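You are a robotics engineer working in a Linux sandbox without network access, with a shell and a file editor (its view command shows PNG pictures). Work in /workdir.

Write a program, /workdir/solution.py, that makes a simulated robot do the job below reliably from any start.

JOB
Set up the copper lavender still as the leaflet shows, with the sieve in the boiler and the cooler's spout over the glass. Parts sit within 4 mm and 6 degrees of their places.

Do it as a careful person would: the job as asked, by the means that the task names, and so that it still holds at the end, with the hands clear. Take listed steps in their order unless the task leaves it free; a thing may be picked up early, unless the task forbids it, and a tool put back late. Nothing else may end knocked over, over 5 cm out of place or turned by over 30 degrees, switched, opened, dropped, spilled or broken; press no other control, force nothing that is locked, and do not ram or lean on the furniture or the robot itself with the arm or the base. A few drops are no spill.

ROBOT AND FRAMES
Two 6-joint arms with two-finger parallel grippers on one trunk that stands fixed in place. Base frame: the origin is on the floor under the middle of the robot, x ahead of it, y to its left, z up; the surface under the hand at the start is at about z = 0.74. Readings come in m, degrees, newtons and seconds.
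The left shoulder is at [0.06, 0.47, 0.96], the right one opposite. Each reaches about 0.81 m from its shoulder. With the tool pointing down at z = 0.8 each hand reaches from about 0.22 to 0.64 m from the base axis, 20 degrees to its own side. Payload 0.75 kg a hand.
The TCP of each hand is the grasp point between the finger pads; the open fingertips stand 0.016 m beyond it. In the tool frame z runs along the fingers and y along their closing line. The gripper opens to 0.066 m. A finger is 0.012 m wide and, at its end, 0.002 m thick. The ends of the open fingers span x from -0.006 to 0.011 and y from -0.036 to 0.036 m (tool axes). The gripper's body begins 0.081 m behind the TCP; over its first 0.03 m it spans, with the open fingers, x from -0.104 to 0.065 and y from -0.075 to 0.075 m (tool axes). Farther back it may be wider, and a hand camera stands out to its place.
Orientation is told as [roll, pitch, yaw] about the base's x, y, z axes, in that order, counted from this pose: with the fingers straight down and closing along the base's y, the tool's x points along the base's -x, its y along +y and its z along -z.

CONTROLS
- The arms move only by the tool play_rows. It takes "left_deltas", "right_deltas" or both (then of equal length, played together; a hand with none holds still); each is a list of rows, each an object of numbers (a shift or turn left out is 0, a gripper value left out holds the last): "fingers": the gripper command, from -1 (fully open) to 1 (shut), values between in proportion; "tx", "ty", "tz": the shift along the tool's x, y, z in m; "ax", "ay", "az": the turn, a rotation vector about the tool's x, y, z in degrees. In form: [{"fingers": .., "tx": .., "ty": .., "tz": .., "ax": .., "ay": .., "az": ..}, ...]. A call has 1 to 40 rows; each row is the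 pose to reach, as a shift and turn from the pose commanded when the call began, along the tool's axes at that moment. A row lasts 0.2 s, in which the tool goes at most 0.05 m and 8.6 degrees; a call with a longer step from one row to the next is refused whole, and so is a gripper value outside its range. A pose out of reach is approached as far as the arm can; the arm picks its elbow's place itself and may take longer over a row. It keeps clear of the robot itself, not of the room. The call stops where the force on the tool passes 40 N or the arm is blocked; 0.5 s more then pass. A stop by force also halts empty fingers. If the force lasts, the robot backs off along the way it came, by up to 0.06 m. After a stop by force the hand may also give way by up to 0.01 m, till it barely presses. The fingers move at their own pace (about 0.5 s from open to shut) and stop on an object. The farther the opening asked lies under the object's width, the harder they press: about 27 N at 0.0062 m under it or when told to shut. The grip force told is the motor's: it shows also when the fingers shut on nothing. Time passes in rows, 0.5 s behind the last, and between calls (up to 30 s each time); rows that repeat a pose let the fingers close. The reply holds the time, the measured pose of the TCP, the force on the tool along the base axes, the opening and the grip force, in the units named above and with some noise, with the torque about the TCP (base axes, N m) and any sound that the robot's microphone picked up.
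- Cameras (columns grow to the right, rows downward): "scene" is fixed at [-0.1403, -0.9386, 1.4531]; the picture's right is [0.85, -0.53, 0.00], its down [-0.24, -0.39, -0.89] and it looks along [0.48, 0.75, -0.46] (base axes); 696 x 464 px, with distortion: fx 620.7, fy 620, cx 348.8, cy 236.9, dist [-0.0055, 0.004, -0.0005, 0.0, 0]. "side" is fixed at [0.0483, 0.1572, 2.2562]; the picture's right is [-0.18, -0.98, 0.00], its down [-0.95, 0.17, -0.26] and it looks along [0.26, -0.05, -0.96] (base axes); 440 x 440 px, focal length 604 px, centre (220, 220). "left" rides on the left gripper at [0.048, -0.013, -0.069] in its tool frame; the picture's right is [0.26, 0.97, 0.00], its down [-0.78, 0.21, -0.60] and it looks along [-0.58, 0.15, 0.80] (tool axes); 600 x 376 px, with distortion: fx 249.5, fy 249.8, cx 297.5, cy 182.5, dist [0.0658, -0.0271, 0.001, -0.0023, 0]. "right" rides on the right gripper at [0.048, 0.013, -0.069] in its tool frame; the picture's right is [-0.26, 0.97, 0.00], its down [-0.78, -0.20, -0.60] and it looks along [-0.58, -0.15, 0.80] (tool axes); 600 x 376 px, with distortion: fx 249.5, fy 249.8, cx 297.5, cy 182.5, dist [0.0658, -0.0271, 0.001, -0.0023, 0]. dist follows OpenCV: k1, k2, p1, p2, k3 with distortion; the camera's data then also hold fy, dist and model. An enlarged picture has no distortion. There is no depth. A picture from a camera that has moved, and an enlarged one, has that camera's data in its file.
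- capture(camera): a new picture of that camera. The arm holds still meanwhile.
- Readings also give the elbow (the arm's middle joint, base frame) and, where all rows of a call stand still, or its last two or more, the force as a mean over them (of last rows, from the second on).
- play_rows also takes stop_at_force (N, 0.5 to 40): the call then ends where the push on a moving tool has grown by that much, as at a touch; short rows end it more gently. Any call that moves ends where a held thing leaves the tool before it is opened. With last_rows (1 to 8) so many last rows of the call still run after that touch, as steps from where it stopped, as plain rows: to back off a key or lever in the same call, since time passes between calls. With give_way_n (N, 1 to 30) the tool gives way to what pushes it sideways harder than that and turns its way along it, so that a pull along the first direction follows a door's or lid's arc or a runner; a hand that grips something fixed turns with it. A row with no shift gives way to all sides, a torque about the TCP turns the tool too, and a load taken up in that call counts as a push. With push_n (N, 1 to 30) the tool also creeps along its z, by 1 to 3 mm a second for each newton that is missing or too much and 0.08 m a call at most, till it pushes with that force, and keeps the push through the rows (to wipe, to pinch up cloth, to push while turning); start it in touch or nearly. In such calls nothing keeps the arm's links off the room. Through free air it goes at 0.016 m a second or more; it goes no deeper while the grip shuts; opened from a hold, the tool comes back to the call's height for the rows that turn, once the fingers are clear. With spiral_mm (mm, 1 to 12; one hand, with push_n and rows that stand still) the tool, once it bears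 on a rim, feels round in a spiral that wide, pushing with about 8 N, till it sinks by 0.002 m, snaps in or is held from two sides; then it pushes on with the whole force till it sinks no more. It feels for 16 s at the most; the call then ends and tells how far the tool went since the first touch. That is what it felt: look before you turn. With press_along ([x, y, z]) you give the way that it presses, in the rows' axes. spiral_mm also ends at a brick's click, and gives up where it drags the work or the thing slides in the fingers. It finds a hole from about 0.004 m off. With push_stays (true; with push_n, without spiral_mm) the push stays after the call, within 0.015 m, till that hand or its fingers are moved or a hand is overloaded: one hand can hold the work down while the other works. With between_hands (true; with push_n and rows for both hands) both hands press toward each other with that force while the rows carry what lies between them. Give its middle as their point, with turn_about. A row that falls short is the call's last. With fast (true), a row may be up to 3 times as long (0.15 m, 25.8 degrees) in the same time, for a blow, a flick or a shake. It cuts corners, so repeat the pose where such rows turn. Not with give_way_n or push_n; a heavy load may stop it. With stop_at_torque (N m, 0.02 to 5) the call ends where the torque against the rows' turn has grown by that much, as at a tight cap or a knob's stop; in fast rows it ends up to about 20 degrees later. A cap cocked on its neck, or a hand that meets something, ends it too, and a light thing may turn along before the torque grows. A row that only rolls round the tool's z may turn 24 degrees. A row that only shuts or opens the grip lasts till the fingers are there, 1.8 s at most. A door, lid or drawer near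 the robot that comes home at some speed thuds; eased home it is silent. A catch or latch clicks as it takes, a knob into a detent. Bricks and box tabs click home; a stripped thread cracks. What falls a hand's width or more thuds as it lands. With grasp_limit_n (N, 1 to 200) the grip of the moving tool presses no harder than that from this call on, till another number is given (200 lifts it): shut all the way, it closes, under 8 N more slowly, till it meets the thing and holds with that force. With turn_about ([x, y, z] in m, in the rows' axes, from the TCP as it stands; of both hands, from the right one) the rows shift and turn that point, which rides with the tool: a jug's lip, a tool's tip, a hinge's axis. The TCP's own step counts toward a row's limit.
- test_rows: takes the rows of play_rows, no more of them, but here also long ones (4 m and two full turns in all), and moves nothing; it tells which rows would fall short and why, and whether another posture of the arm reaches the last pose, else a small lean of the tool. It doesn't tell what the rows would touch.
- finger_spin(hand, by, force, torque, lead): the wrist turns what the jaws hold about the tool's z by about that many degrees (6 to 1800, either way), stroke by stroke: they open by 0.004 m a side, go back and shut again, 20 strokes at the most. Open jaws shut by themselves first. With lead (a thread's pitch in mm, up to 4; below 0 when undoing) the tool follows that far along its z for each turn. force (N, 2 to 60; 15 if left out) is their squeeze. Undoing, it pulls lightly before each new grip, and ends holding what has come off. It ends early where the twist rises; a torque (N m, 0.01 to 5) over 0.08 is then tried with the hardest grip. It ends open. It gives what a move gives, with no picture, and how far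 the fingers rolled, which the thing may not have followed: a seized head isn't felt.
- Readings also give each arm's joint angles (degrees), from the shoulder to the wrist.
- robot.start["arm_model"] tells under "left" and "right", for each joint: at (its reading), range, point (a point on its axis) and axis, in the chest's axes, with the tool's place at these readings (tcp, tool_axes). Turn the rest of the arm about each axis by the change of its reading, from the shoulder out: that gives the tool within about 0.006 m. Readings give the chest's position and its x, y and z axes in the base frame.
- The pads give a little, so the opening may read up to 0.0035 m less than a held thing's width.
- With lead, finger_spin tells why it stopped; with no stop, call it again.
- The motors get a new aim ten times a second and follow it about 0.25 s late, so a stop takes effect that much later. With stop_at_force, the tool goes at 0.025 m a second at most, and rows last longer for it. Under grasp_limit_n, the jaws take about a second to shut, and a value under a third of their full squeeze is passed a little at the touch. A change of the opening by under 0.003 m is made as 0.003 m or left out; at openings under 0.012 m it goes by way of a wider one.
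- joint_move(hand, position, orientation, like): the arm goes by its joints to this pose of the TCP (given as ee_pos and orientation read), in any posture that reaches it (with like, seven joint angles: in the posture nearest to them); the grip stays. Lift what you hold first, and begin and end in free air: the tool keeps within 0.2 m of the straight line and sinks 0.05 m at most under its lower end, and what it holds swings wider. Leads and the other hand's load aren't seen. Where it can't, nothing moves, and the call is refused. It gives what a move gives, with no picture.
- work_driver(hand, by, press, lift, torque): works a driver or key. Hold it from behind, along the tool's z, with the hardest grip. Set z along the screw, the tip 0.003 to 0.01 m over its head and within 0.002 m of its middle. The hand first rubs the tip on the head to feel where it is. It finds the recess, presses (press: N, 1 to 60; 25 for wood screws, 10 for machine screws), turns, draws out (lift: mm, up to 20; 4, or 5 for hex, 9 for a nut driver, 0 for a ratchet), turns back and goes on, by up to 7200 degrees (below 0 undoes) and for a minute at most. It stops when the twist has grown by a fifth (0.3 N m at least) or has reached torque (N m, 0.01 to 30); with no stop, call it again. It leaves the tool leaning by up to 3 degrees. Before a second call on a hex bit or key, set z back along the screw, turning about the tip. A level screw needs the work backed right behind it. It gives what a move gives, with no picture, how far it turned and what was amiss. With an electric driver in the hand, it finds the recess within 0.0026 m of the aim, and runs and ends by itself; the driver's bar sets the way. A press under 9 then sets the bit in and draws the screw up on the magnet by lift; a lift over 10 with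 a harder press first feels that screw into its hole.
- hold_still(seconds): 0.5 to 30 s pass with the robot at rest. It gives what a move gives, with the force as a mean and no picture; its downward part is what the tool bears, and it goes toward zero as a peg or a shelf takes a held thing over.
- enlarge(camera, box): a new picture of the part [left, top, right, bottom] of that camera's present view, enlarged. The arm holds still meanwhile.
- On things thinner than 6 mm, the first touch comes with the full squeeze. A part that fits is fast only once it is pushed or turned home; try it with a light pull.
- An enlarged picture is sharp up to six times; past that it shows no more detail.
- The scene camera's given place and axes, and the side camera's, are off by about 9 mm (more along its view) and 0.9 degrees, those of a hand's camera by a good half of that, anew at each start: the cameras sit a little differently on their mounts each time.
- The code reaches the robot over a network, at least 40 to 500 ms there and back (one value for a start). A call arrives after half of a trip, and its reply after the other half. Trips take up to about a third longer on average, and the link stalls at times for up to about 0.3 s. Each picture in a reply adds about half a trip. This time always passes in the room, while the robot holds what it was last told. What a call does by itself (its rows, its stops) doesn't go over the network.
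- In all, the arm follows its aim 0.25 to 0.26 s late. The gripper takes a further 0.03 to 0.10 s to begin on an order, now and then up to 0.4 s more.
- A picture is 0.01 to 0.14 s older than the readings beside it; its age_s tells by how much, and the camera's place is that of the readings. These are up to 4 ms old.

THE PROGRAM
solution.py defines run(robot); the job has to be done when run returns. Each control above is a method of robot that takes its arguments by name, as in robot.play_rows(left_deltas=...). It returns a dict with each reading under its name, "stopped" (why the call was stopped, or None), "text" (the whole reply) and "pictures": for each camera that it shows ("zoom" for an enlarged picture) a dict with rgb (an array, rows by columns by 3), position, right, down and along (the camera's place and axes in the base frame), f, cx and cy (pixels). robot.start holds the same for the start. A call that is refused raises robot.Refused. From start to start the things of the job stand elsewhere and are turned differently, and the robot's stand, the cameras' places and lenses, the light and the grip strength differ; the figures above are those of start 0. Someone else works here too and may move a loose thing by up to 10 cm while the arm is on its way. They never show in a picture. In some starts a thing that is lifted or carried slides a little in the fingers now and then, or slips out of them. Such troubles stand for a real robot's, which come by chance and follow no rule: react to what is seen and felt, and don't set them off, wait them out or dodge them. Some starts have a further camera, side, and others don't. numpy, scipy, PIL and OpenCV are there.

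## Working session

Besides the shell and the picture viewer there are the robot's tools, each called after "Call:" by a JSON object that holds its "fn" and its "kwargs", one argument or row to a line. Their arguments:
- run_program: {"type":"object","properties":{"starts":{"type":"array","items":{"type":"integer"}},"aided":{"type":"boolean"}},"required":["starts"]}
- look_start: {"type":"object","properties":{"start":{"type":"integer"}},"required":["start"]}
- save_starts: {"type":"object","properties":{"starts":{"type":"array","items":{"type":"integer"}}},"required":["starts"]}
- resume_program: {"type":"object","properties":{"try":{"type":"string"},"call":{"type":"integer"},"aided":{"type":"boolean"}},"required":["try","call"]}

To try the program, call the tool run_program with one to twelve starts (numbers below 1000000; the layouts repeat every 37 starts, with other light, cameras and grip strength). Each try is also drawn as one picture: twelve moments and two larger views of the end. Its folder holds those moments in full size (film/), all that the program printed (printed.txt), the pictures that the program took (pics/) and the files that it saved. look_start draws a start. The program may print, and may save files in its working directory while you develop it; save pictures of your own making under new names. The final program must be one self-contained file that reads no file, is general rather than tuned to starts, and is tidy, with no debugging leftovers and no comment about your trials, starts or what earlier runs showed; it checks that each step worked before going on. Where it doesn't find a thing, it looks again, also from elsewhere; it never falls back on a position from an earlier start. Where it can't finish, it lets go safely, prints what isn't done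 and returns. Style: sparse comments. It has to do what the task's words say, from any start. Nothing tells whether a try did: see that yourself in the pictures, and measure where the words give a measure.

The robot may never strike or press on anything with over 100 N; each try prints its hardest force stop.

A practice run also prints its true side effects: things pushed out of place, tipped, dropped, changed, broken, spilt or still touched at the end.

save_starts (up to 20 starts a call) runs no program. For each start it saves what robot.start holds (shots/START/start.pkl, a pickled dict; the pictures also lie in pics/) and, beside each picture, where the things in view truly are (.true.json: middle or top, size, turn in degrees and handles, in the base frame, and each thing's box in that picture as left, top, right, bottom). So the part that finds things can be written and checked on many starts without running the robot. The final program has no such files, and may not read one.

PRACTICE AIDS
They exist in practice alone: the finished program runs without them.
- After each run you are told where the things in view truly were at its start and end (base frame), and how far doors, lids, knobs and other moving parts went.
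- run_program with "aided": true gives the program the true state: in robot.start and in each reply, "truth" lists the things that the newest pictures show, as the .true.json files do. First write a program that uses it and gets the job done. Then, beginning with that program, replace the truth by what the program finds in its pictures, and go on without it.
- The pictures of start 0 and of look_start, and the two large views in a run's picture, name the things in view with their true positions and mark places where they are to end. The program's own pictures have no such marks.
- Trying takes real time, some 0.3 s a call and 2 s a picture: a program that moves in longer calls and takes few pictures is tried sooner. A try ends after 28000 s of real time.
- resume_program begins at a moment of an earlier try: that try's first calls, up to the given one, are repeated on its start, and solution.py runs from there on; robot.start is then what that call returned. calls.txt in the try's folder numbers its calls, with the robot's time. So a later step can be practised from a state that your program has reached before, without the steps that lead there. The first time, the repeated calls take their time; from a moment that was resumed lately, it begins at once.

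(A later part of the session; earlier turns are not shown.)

```bash
cd /workdir; cat src/i_job.py
```

```text
# ---------------------------------------------------------------- the job

MOST_TROUBLES = 14


class Job:
    """Works through the parts in the leaflet's order, one move at a time."""

    def __init__(self, robot):
        self.cell, self.mishaps = Cell(robot), (Trouble, robot.Refused, ValueError)
        self.moves, self.troubles = collections.Counter(), collections.Counter()
        self.aside, self.fumbles = False, 0

    def undone(self):
        return [n for n in KIT if n not in self.cell.parts or not self.cell.parts[n].seated]

    def review(self):
        """Looks the still over from three sides. Parts that seem to be off count as undone again."""
        cell = self.cell
        parts = [part for part in cell.parts.values() if part.seated]
        target = np.mean([part.centre() for part in parts], 0)
        for part in parts:
            part.doubt(1.5, 2)
        edges = [e for _ in range(3) for e in scan(cell, target, 0.33, 0.14, parts)[1]]
        for part in parts:
            support, count = agreement(edges, part)
            part.seated = confirm(cell, part, 0.004, 5 * DEG) and (count < 60 or support > LOST)
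            part.misses = 0

    def straighten(self, part):
        """Turns the cooler in its seat if it needs that. Returns whether it did."""
        if not askew(self.cell, part, 2.5 if self.moves[part.name] < 5 else 3.5):
            return False
        hop = plan_twist(self.cell, part)
        print("===== twist", (misfit(self.cell, part) / UNITS).round(1), hop.total)  #dbg
        if not np.isfinite(hop.total):
            return False
        self.moves[part.name] += 1
        with hop.arm.trying(part.T @ hop.grip):
            twist(self.cell, hop, part)
        return True

    def choose(self):
        """The part to pick next, and whether it is only to be put aside. None if it need not be picked."""
        cell = self.cell
        if len(cell.parts) < len(KIT):
            survey(cell)
        if any(part.seated and part.misses > 1 for part in cell.parts.values()):
            self.review()
        name, *later = self.undone()
        for other in later:
            if cell.parts[other].misses:
                inspect(cell, other)
        part, top = inspect(cell, name), name
        if self.straighten(part) or confirm(cell, part):
            return None, False
        while top in ABOVE and over_seat(cell, cell.parts[ABOVE[top]], 0.02):
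            top = ABOVE[top]
        if top == name:
            top = next((n for n in later if not self.moves[n] and hemmed_in(cell, cell.parts[n])), name)
        return (part, False) if top == name else (inspect(cell, top), True)

    def move(self):
        cell = self.cell
        part = cell.busy.held
        if part:
            self.fumbles += 1
            hop = plan(cell, part, self.aside, 2.5 * max(self.fumbles - 2, 0))
        else:
            part, self.aside = self.choose()
            if part is None:
                return
            self.moves[part.name] += 1
            print("=====", part.name, "aside" * self.aside, LOG.t)  #dbg
            self.fumbles, hop = 0, plan(cell, part, self.aside)
            with hop.arm.trying(part.T @ hop.grip):
                pick(cell, hop, part)
        with hop.arm.trying(hop.tool_at_end):
            put_down(cell, hop, part)

    def attempt(self, step):
        """Does the step. Where it goes wrong, says so and gets clear. Returns whether it went well."""
        try:
            step()
            return True
        except self.mishaps as mishap:
            print(mishap)
        for _ in range(2):
            try:
                recover(self.cell)
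                break
            except self.mishaps as mishap:
                print(mishap)
        return False

    def assemble(self):
        """Returns whether the still stands complete."""
        if not any(self.attempt(self.cell.start) for _ in range(2)):
            return False
        for _ in range(4):
            while self.undone():
                name = self.undone()[0]
                if not self.attempt(self.move):
                    self.troubles[name] += 1 if len(self.cell.parts) == len(KIT) else 5
                    if self.troubles[name] % 4 == 0:
                        self.attempt(lambda: second_opinion(self.cell, name))
                if self.troubles[name] > MOST_TROUBLES or self.moves[name] > MOST_TROUBLES:
                    return False
            if self.attempt(self.review) and not self.undone():
                return True
        return False

    def lay_down(self):
        """Sets down what is still held: at a free spot if it can, else straight below."""
        cell, arm = self.cell, self.cell.busy
        for _ in range(3):
            if arm.held:
                self.attempt(lambda: put_down(cell, plan(cell, arm.held, True), arm.held))
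        if arm.held:
            part = arm.held
            falls = np.arange(0, 0.4, 0.003)
            skin = carry(shifted(part.world(), -np.outer(falls, EZ)), part.shape.skin(0.01))
            fall = falls[np.argmax(gap(skin, 0, cell.things([part])) < 0.002)]
            arm.go(shifted(arm.tool.T, -EZ * fall), 0.04, free=False)
            release(cell, arm, part.world())

    def park(self):
        self.cell.travel(self.cell.busy, self.cell.parking(self.cell.busy))


def run(robot):
    job = Job(robot)
    done = job.assemble()
    job.attempt(job.lay_down)
    job.attempt(job.park)
    print("The still is set up." if done else "Not done: " + (", ".join(job.undone()) or "the last check"))
```

```bash
cd /workdir; cat src/g_plan.py src/h_handle.py
```

```text
# ---------------------------------------------------------------- choosing grips

SET_DOWN_COST, ROLL_COST, DEAD_END_COST = 6.0, 0.25, 40.0
DROPS = [0.0, 0.003, 0.006, 0.009, 0.012, 0.015, 0.019]


def wide_for(width):
    return np.minimum(FULL_OPENING, width + 0.028)


class Grips:
    """Ways to hold a part, as tool poses in its frame. The grips of one row differ only by a turn about
    the axis of a round part, so it can be picked by one of them and put down by another."""

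    def __init__(self, rows):
        self.G, self.width, self.cost = map(np.array, zip(*rows))


def hand_room(shape, G, opening, back):
    balls = hand_balls(opening)
    batches = (carry(g, balls[:, :3] - EZ * back) for g in np.array_split(G, len(G) // 300 + 1))
    return np.concatenate([(shape.distance(P.reshape(-1, 3)).reshape(P.shape[:2]) - balls[:, 3]).min(1)
                           for P in batches])


@functools.lru_cache(maxsize=None)
def all_grips(kind):
    tilts, rows = np.arange(-170, 190, 5 if kind.round else 10) * DEG, []
    tilt, heading = grid(tilts, AROUND)
    for radius, middle, axis, reach, cost in kind.grips:
        width, base = 2 * radius * MM, pose(np.array(middle) * MM, swing(EZ, axis))
        G = base @ pose(R=hand_turn(heading, tilt)) @ pose(-np.array([PAD_X, 0, reach]) * MM)
        G = G.reshape(len(tilts), -1, 4, 4) if kind.round else G[:, None]
        G = G[hand_room(kind.shape, G[:, 0], width + 0.002, 0) > 0]
        room = np.min([hand_room(kind.shape, G[:, 0], wide_for(width), back) for back in (0, 0.012, 0.03, 0.05)], 0)
        rows += [(g, width, cost + 2 * max(0, 1 - r / 0.005)) for g, r in zip(G, room) if r > 0.002]
    return Grips(rows)


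def present_grip(arm):
    spins = pose(R=about(2, AROUND if arm.held.kind.round else [0]))
    return Grips([(spins @ inverse(arm.held.T), arm.opening + 0.001, 0.0)])


def tightness(clear):
    return np.where(clear > 0.0012, 5 * np.maximum(0, 1 - clear / 0.012) ** 2, np.inf)


def blindness(cell, arm, T):
    """From 0 to 1, how little of the still the camera shows above the fingers at the tool poses T."""
    still = [cell.stand] + [part for part in cell.parts.values() if part.seated]
    marks = np.concatenate([carry(b.world(), thinned(b.shape.skin(0.01), 0.025)) for b in still])
    Q = carry(inverse(T @ arm.mount.T), marks)
    x, y = np.moveaxis(Q[..., :2] / np.maximum(Q[..., 2:], 1e-3), -1, 0)
    shown = (np.abs(x) < 1.1) & (y > -0.68) & (y < -0.25)
    return np.exp(-(shown * (0.2 / norm(Q)) ** 2).sum(1) / 12)


class Stop:
    """A place among the things where a part lies or may be put. At its seat, it may be let go `drop` above it."""

    def __init__(self, cell, part, T, things, is_seat=False, drop=0.0):
        self.cell, self.kind, self.T, self.things = cell, part.kind, T, things
        self.is_seat, self.drop = is_seat, drop
        self.extra = 500 * drop if is_seat else SET_DOWN_COST
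        self.deep = carry(T, part.shape.corners)[:, 2].min() > TABLE_Z + 0.02 or part.kind is NECK
        self.lift = part.kind.clear + 0.015 if self.deep else 0.02
        self.onward, self.known = 0.0, {}

    def costs(self, arm, grips):
        """For each grip, what it costs the arm to pick or put down the part here, and the wrist's roll."""
        if (arm, grips) not in self.known:
            self.known[arm, grips] = [a.reshape(grips.G.shape[:2]) for a in self.work_out(arm, grips)]
        return self.known[arm, grips]

    def work_out(self, arm, grips):
        T = shifted(self.T, EZ * self.drop)
        tool, width = (T @ grips.G).reshape(-1, 4, 4), np.repeat(grips.width, grips.G.shape[1])
        cost = np.where(tool[:, 2, 2] < 0.15, 0.0, np.inf)
        ways = [(0, 0, 1.0), (0.025, 0, 0.5), (0.055, 0, 0.3), (0, self.lift / 2, 0.5), (0, self.lift, 0.5)]
        joints = np.zeros((len(ways), len(tool), 6))
        for Q, (back, up, weight) in zip(joints, ways):
            live = np.isfinite(cost)
            if live.any():
                Q[live] = arm.joints(shifted(tool[live] @ pose(-EZ * back), EZ * up))
                cost[live] += weight * strain(Q[live]) + 3 * norm(Q[live] - joints[0, live]) ** 2
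        for Q, (back, up, weight) in zip(joints, ways):
            opening = width if up else np.minimum(wide_for(width), width + 0.005 + (back / 3 if self.is_seat else 1))
            for w in np.unique(opening):
                live = np.isfinite(cost) & (opening == w)
                if live.any():
                    cost[live] += weight * tightness(arm_gap(arm, Q[live], w, self.things))
        live = np.isfinite(cost)
        if live.any():
            lever = norm((carry(T, self.kind.balance) - carry(tool[live], GRIP_POINT))[:, :2])
            cost[live] += (lever / 0.035) ** 2
            for q in arm.setbacks:
                apart = norm(joints[0, live] - q) / DEG
                cost[live] += 1.5 * (np.exp(-(apart / 25) ** 2) + np.exp(-(apart / 8) ** 2))
            if self.deep:
                cost[live] += 3 * blindness(self.cell, arm, shifted(tool[live], EZ * self.lift / 2))
        return cost, joints[0, :, 5]

    def least(self):
        grips = all_grips(self.kind)
        return min((self.costs(arm, grips)[0].min(1) + grips.cost).min() for arm in self.cell.arms)


class Hop:
    """The cheapest way to take a part to the stop `end`, from the stop `start` or else from where it is held.
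    `total` counts the way onward too."""

    def __init__(self, arms, grips, start, end):
        self.total, self.start, self.end = np.inf, start, end
        for arm in arms:
            a, roll_a = start.costs(arm, grips) if start else (np.zeros((1, 1)), arm.q[None, 5:])
            b, roll_b = end.costs(arm, grips)
            for row in np.nonzero(np.isfinite(a.min(1) + b.min(1)))[0]:
                total = (np.add.outer(a[row], b[row]) + ROLL_COST * np.subtract.outer(roll_a[row], roll_b[row]) ** 2
                         + grips.cost[row] + end.extra + end.onward)
                i, j = np.unravel_index(total.argmin(), total.shape)
                if total[i, j] < self.total:
                    self.total, self.arm, self.width = total[i, j], arm, grips.width[row]
                    self.grip, self.tool_at_end = grips.G[row, i], end.T @ grips.G[row, j]


def free_spots(cell, part):
    """Level places, clear of other things, that the arms reach easily."""
    x, y = grid(np.arange(-0.22, 0.13, 0.02), np.arange(-0.5, 0.5, 0.02))
    spots = carry(cell.board.T, np.c_[x, y, 0 * x])
    r = np.abs(part.shape.corners - part.shape.centre).max() + 0.008
    heights = np.array([ground(cell, spots + [dx, dy, 0]) for dx in (-r, r) for dy in (-r, r)])
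    spots[:, 2] = heights[0]
    spots = spots[(np.ptp(heights, axis=0) == 0) & ~over_stand(cell, spots)]
    posts = [carry(cell.board.T, s.at) for s in BOARD.solids[1:]]
    marks = np.concatenate([carry(b.world(), b.shape.skin(0.01)) for b in cell.things([part, cell.board])] + [posts])
    room = cKDTree(marks[:, :2]).query(spots[:, :2])[0] - r
    reach = np.array([norm((spots - arm.shoulder)[:, :2]) for arm in cell.arms])
    chosen = []
    for wish in (np.abs(reach[0] - 0.45), np.abs(reach[1] - 0.45), reach.max(0) - 0.5):
        cost = 8 * wish + 2 * norm(spots - part.centre()) + 25 * np.maximum(0.07 - room, 0) + 100 * (room < 0.02)
        for _ in range(2):
            chosen.append(spots[cost.argmin()])
            cost[norm(spots - chosen[-1]) < 0.08] += 10
    return thinned(np.array(chosen), 0.03)


def set_downs(cell, part, attitude):
    """Poses in which the part can be put down on the way, turned by `attitude` and any yaw."""
    upright = attitude[2, 2] == 1
    if part.kind is NECK and abs(attitude[2, 1]) < 0.8:
        return [cell.board.T @ NECK_ON_POSTS] * int(upright)
    turns = about(2, np.arange(0, 360, 360 if upright and part.kind.round else 60) * DEG) @ attitude
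    return resting(cell, part.shape, free_spots(cell, part), turns)


def seat_of(cell, name, parts=None):
    """Where the part belongs, going by where its support is."""
    kind, parts = KIT[name], parts or cell.parts
    if kind is not NECK:
        support = cell.stand if kind.on == "stand" else parts[kind.on]
        return pose(carry(support.world(), kind.seat[:3, 3]), cell.stand.T[:3, :3] @ kind.seat[:3, :3])
    a = carry(parts["cooling coil"].world(), np.array([0, 0, 82.3]) * MM)
    b = carry(parts["onion head"].world(), np.array([0, 0, 48.2]) * MM)
    R = about(2, math.atan2(b[1] - a[1], b[0] - a[0]))
    return pose((a + b) / 2 - R @ np.array([67.5, 0, 19]) * MM, R)


def at_its_turn(cell, part):
    """The part's seat, and the obstacles, as they will be once the parts before it are in place."""
    before = {}
    for name in list(KIT)[:list(KIT).index(part.name)]:
        before[name] = Part(name, seat_of(cell, name, before))
    rest = [b for b in cell.obstacles([part]) if b.name not in before]
    return seat_of(cell, part.name, before), rest + list(before.values())


def hemmed_in(cell, part):
    """Whether the growing still will make a loose part much harder to pick."""
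    if norm((part.centre() - cell.stand.centre())[:2]) > 0.22:
        return False
    later = Stop(cell, part, part.T, at_its_turn(cell, part)[1]).least()
    return later > 5 and later > Stop(cell, part, part.T, cell.obstacles([part])).least() + 3


def plan_twist(cell, part):
    """A hop that turns the part in its seat without lifting it."""
    things = cell.obstacles([part])
    stops = [Stop(cell, part, T, things, True) for T in (part.T, pose(part.T[:3, 3], seat_of(cell, part.name)[:3, :3]))]
    for stop in stops:
        stop.lift = 0
    return Hop(cell.arms, all_grips(part.kind), *stops)


def plan(cell, part, aside=False, distrust=0.0):
    """The first hop of the cheapest way to bring the part to its seat, set down on the way if need be.
    With `aside` it is to be set down in any case, where it can be fetched from at its turn.
    `distrust` is added to the cost of going straight to the seat."""
    now, every = cell.obstacles([part]), all_grips(part.kind)
    seat, things = at_its_turn(cell, part) if aside else (seat_of(cell, part.name), now)
    held = cell.busy.held is part
    here = None if held else Stop(cell, part, part.T, now)
    arms, grips = ([cell.busy], present_grip(cell.busy)) if held else (cell.arms, every)
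    stops = [Stop(cell, part, seat, things, True, drop) for drop in DROPS[:None if part.kind is BURNER else 1]]
    hops = [] if aside else [Hop(arms, grips, here, stop) for stop in stops]
    for hop in hops:
        hop.total += distrust
    least = min([stop.least() + stop.extra for stop in stops] + [DEAD_END_COST])
    if least == DEAD_END_COST and not held:
        raise Trouble(f"the place of the {part.name} is out of reach")
    upside_down, lying = part.world()[2, 2] < -0.3, not held and abs(part.T[2, 2]) < 0.3
    options = [(np.eye(3), least + SET_DOWN_COST)]
    options += [(about(0, side * math.pi / 2), least + 2 * SET_DOWN_COST if upside_down else DEAD_END_COST)
                for side in ((1,) if part.kind.round else (1, -1))]
    options += [(part.world()[:3, :3], least + 1.5 * SET_DOWN_COST if lying else 1e3)]
    for attitude, worth_it in options:
        if min([hop.total for hop in hops] + [np.inf]) > worth_it:
            further = [Stop(cell, part, T, now + [b for b in things if aside and b not in now])
                       for T in set_downs(cell, part, attitude)]
            for stop in further:
                stop.onward = min([Hop(cell.arms, every, stop, s).total for s in stops] + [DEAD_END_COST])
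                if held or stop.onward < DEAD_END_COST or attitude[2, 2] == 1:
                    hops.append(Hop(arms, grips, here, stop))
            stops += further
    best = min(hops, key=lambda hop: hop.total, default=None)
    if best is None or not np.isfinite(best.total):
        raise Trouble(f"no grip brings the {part.name} to its place")
    tilt = lambda T: "%.0f%s" % (angle(T[:3, 2], -EZ) / DEG, "u" if T[2, 0] < 0 else "o")  #dbg
    print("plan", part.name, "held" * held, best.arm.name, "seat" if best.end.is_seat else "set down %s tilt %.0f" % (best.end.T[:3, 3].round(2), angle(best.end.T[:3, 2], EZ) / DEG), "cost %.1f" % best.total, "width %.0f" % (best.width / MM), "tilts", tilt(part.world() @ best.grip), tilt(best.tool_at_end), "drop", best.end.drop, (best.arm.joints(part.world() @ best.grip) / DEG).round()[[2, 5]], (best.arm.joints(best.tool_at_end) / DEG).round()[[2, 5]])  #dbg
    return best
# ---------------------------------------------------------------- picking and putting down

def unspun(part, T, like):
    """The pose T of a part, spun about its axis to be as near to `like` as may be, if it is round."""
    return pose(T[:3, 3], swing(like[:3, 2], T[:3, 2]) @ like[:3, :3]) if part.kind.round else T


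def watch(cell, arm, part, close_up=True):
    """Looks at the part, and raises Trouble if it isn't where it was thought to be."""
    cell.observe(arm, [part], (part.centre(), part.shape.radius + 0.01) if close_up else None)
    if part.misses:
        raise Change(f"the {part.name} isn't where it was")


def grasp(cell, hop, part):
    arm = hop.arm

    def aim(back):
        return unspun(part, part.T, hop.start.T) @ hop.grip @ pose(-EZ * back)

    cell.engage(arm)
    arm.set_opening(wide_for(hop.width), 0.02)
    cell.travel(arm, aim(0.055))
    for back in (0.02, 0):
        watch(cell, arm, part)
        arm.go(aim(back), 0.06)
    watch(cell, arm, part, close_up=False)
    arm.creep(aim(0), GRIP_POINT)
    arm.reached(aim(0), GRIP_POINT)
    arm.set_opening(hop.width + 0.004)
    arm.set_opening(max(hop.width - 0.01, 0), 0.004)
    print("closed", part.name, arm.opening, arm.squeeze, (difference(aim(0), arm.tool.T, GRIP_POINT) / UNITS).round(1))  #dbg
    if not -0.0045 < arm.opening - hop.width < 0.003 or arm.opening < 0.001:
        raise Trouble(f"the fingers didn't close well on the {part.name}")
    part.T, part.parent, arm.held, part.seated = inverse(arm.tool.T) @ part.T, arm.tool, part, False
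    part.T[1, 3] -= carry(part.T, carry(hop.grip, GRIP_POINT))[1]
    part.as_planned, arm.held_width = part.T, arm.opening


def pick(cell, hop, part):
    grasp(cell, hop, part)
    hop.arm.go(shifted(hop.arm.tool.T, EZ * hop.start.lift), 0.05)
    check_hold(cell, hop.arm)


def twist(cell, hop, part):
    """Turns a part in its seat till it points the right way."""
    arm = hop.arm
    grasp(cell, hop, part)
    rest = nudged(part.world(), np.r_[np.zeros(5), -misfit(cell, part)[5]])
    try:
        for _ in range(2):
            arm.go(rest @ inverse(part.T), 0.015, free=False)
            if abs(misfit(cell, part)[5]) < DEG:
                break
    finally:
        release(cell, arm, rest)


def slip(slide, pivot):
    """The spread of a held part's pose, which mostly slides along the pads and pivots between them."""
    return np.diag(np.r_[np.array([slide, 0.7, slide]) * MM, np.array([1.5, pivot, 1.5]) * DEG] ** 2)


def check_hold(cell, arm, must_see=True):
    """Measures how the part lies in the fingers, and raises Trouble if that calls for a new plan.
    Little is asked of the pictures once the part has sunk out of sight into its seat."""
    part = arm.held
    if not arm.still_holds():
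        raise Change(f"the {part.name} has slipped out")
    before, part.pivot, part.cov = part.T, carry(inverse(part.T), GRIP_POINT), slip(1.5, 2)
    views, edges = cell.observe(arm, [part], (part.centre(), part.shape.radius + 0.01))
    worth, best = evidence(edges, part), part.T
    sunk = agreement(edges, part)[1] < 0.35 * sum(Edges(view, part, [], 1).count for view in views)
    for pivot in [] if sunk else np.array([0, 18, -18, 36, -36, 54, -54, 72, -72, 90, -90]) * DEG:
        part.T, part.cov = nudged(before, np.r_[0, 0, 0, EY * pivot], part.pivot), slip(5, 8)
        fit([view for view in views if view.wide], [part], [part], cell.things(), rounds=2, keep=False)
        rival = evidence(fit(views, [part], [part], cell.things(), wide=False, rounds=2, keep=False))
        if rival > worth + (0.04 if worth < 0.4 or cell.witness else 0.15):
            print("rival", pivot / DEG, "%.2f > %.2f" % (rival, worth), (difference(part.T, before, part.pivot) / UNITS).round(1))  #dbg
            worth, best = rival, part.T
        if worth > 0.4:
            break
    part.T = best if worth > 0.25 else before
    moved = difference(part.T, unspun(part, part.as_planned, part.T), part.pivot)
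    part.pivot, part.misses = part.shape.centre, 0
    print("sunk", part.name, "%.2f" % worth) if sunk else None  #dbg
    if worth <= 0.25 and must_see and not sunk:
        raise Trouble(f"the {part.name} can't be made out in the fingers")
    if norm(moved[:3]) > 0.003 or norm(moved[3:]) > 5 * DEG:
        part.as_planned = part.T
        raise Change(f"the {part.name} has shifted in the fingers")


def put_down(cell, hop, part):
    arm, end = hop.arm, hop.end
    depth = part.kind.depth if end.deep else 0

    def aim(height):
        T = seat_of(cell, part.name) if end.is_seat else end.T
        return shifted(unspun(part, T, hop.tool_at_end @ part.T), EZ * height) @ inverse(part.T)

    def lag(height):
        return difference(arm.tool.T, aim(height), part.T[:3, 3])[2]

    cell.travel(arm, aim(end.lift))
    if part.kind is NECK and end.T[2, 2] > 0.9:
        cell.call_witness(carry(part.world(), NECK_MARKS))
    check_hold(cell, arm, end.deep)
    above = max(depth + 0.004, end.drop)
    arm.creep(aim(end.lift), part.T[:3, 3], 0.002)
    arm.go(aim(above), 0.05)
    if end.deep:
        check_hold(cell, arm)
        arm.creep(aim(above), part.T[:3, 3])
    for height in [*np.arange(depth - 0.012, 0.008, -0.025), end.drop] if above > end.drop else []:
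        arm.go(aim(height - 0.001), 0.03, free=False)
        if lag(height) > 0.0012:
            arm.go(aim(height - 0.001 - min(lag(height), 0.004)), 0.03, free=False)
        if end.deep:
            check_hold(cell, arm)
            print("down", part.name, height, (difference(arm.tool.T, aim(height), part.T[:3, 3]) / UNITS).round(1))  #dbg
            if lag(height) > 0.0045:
                raise Trouble(f"the {part.name} doesn't go in")
    print("let go", part.name, (difference(arm.tool.T, aim(end.drop), part.T[:3, 3]) / UNITS).round(1))  #dbg
    arm.reached(aim(end.drop), part.T[:3, 3])
    release(cell, arm, aim(0) @ part.T)
    # The cooler's spout may be out of sight from here, so it is confirmed by later looks.
    if end.is_seat and part.kind is not COOLER:
        watch(cell, arm, part)
        confirm(cell, part)


def release(cell, arm, rest):
    """Lets go of the held part, which should come to lie at the pose `rest`."""
    part = arm.held
    part.T, part.parent, arm.held = part.world(), None, None
    try:
        withdraw(cell, arm)
    finally:
        part.T = rest
        part.doubt(2, 3)


def withdraw(cell, arm):
    """Opens the fingers as far as there is room, and draws them back."""
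    things, start = cell.obstacles(), arm.tool.T
    openings = np.linspace(min(arm.opening + 0.005, FULL_OPENING), wide_for(arm.opening + 0.001), 6)
    for back in (0.02, 0.055):
        Q = arm.joints(between(arm.tool.T, start @ pose(-EZ * back), [0, 0.5, 1]))
        room = [arm_gap(arm, Q, w, things).min() + 0.03 * w for w in openings]
        if openings[np.argmax(room)] > arm.opening + 0.003:
            arm.set_opening(openings[np.argmax(room)], 0.005)
        arm.go(start @ pose(-EZ * back), 0.05)


def misfit(cell, part):
    T = part.world()
    return difference(T, unspun(part, seat_of(cell, part.name), T), part.pivot)


def askew(cell, part, by):
    """Whether the part is the cooler and sits in its seat, but is turned by more than `by` degrees."""
    d = misfit(cell, part)
    sits = norm(part.T[:3, 3] - seat_of(cell, part.name)[:3, 3]) < 0.003 and angle(part.T[:3, 2], EZ) < 3 * DEG
    return part.kind is COOLER and sits and abs(d[5]) > by * DEG


def confirm(cell, part, shift=0.003, tilt=4 * DEG):
    """Notes whether the part sits in its seat, and returns that."""
    d = misfit(cell, part)
    part.seated = norm(d[:3]) < shift and norm(d[3:]) < tilt
    print("misfit", part.name, (d / UNITS).round(1), part.seated) if norm(d[:3]) < 0.03 else None  #dbg
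    if part.seated:
        part.doubt(0.6, 0.5)
    return part.seated


def over_seat(cell, part, within):
    """Whether the part is about in its seat, or above it."""
    d = part.centre() - carry(seat_of(cell, part.name), part.shape.centre)
    return norm(d[:2]) < within and d[2] > -0.01


def recover(cell):
    """Brings the working arm clear of everything, whatever it was doing."""
    arm, part = cell.busy, cell.busy.held
    if part and not arm.still_holds():
        part.T, part.parent, arm.held = part.world(), None, None
        below = shifted(part.T, -EZ * hovering(cell, part))
        part.T = seat_of(cell, part.name) if over_seat(cell, part, 0.04) else below
        part.doubt(3, 7)
    load = carry(part.T, part.shape.skin(0.01)) if arm.held else None
    rises = np.arange(0, 0.11, 0.01)
    Q = arm.joints(shifted(arm.tool.T, np.outer(rises, EZ)))
    clear = np.minimum(arm_gap(arm, Q, arm.opening, cell.things([arm.held]), load), 0.012)
    if clear[0] < 0.012 and arm.held:
        arm.go(shifted(arm.tool.T, EZ * rises[np.argmax(np.where(Q[:, 2] > 20 * DEG, clear, -1))]), 0.04)
    elif clear[0] < 0.012:
        withdraw(cell, arm)
    for arm in cell.arms:
        if arm.adrift:
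            arm.jump(shifted(arm.holding_pose(), arm.shoulder))
```

```bash
cd /workdir; cat runs/025_start418/printed.txt | tail -60; grep -n "=====" runs/025_start418/dbg.txt | head -50
```

```text
37:[81] ===== spirit burner  134.6
48:[105] ===== spirit burner  174.5
65:[147] ===== collecting glass  237.3
82:[185] ===== boiler  292.4
99:[224] ===== sieve  343.4
116:[261] ===== column  395.9
133:[300] ===== onion head  454.1
150:[336] ===== cooler  506.4
162:[358] ===== cooler  564.4
182:[399] ===== cooler  651.4
208:[450] ===== cooler  796.0
220:[479] ===== cooler  855.1
248:[543] ===== cooler  986.1
267:[587] ===== cooling coil  1057.7
288:[631] ===== swan neck  1118.8
```

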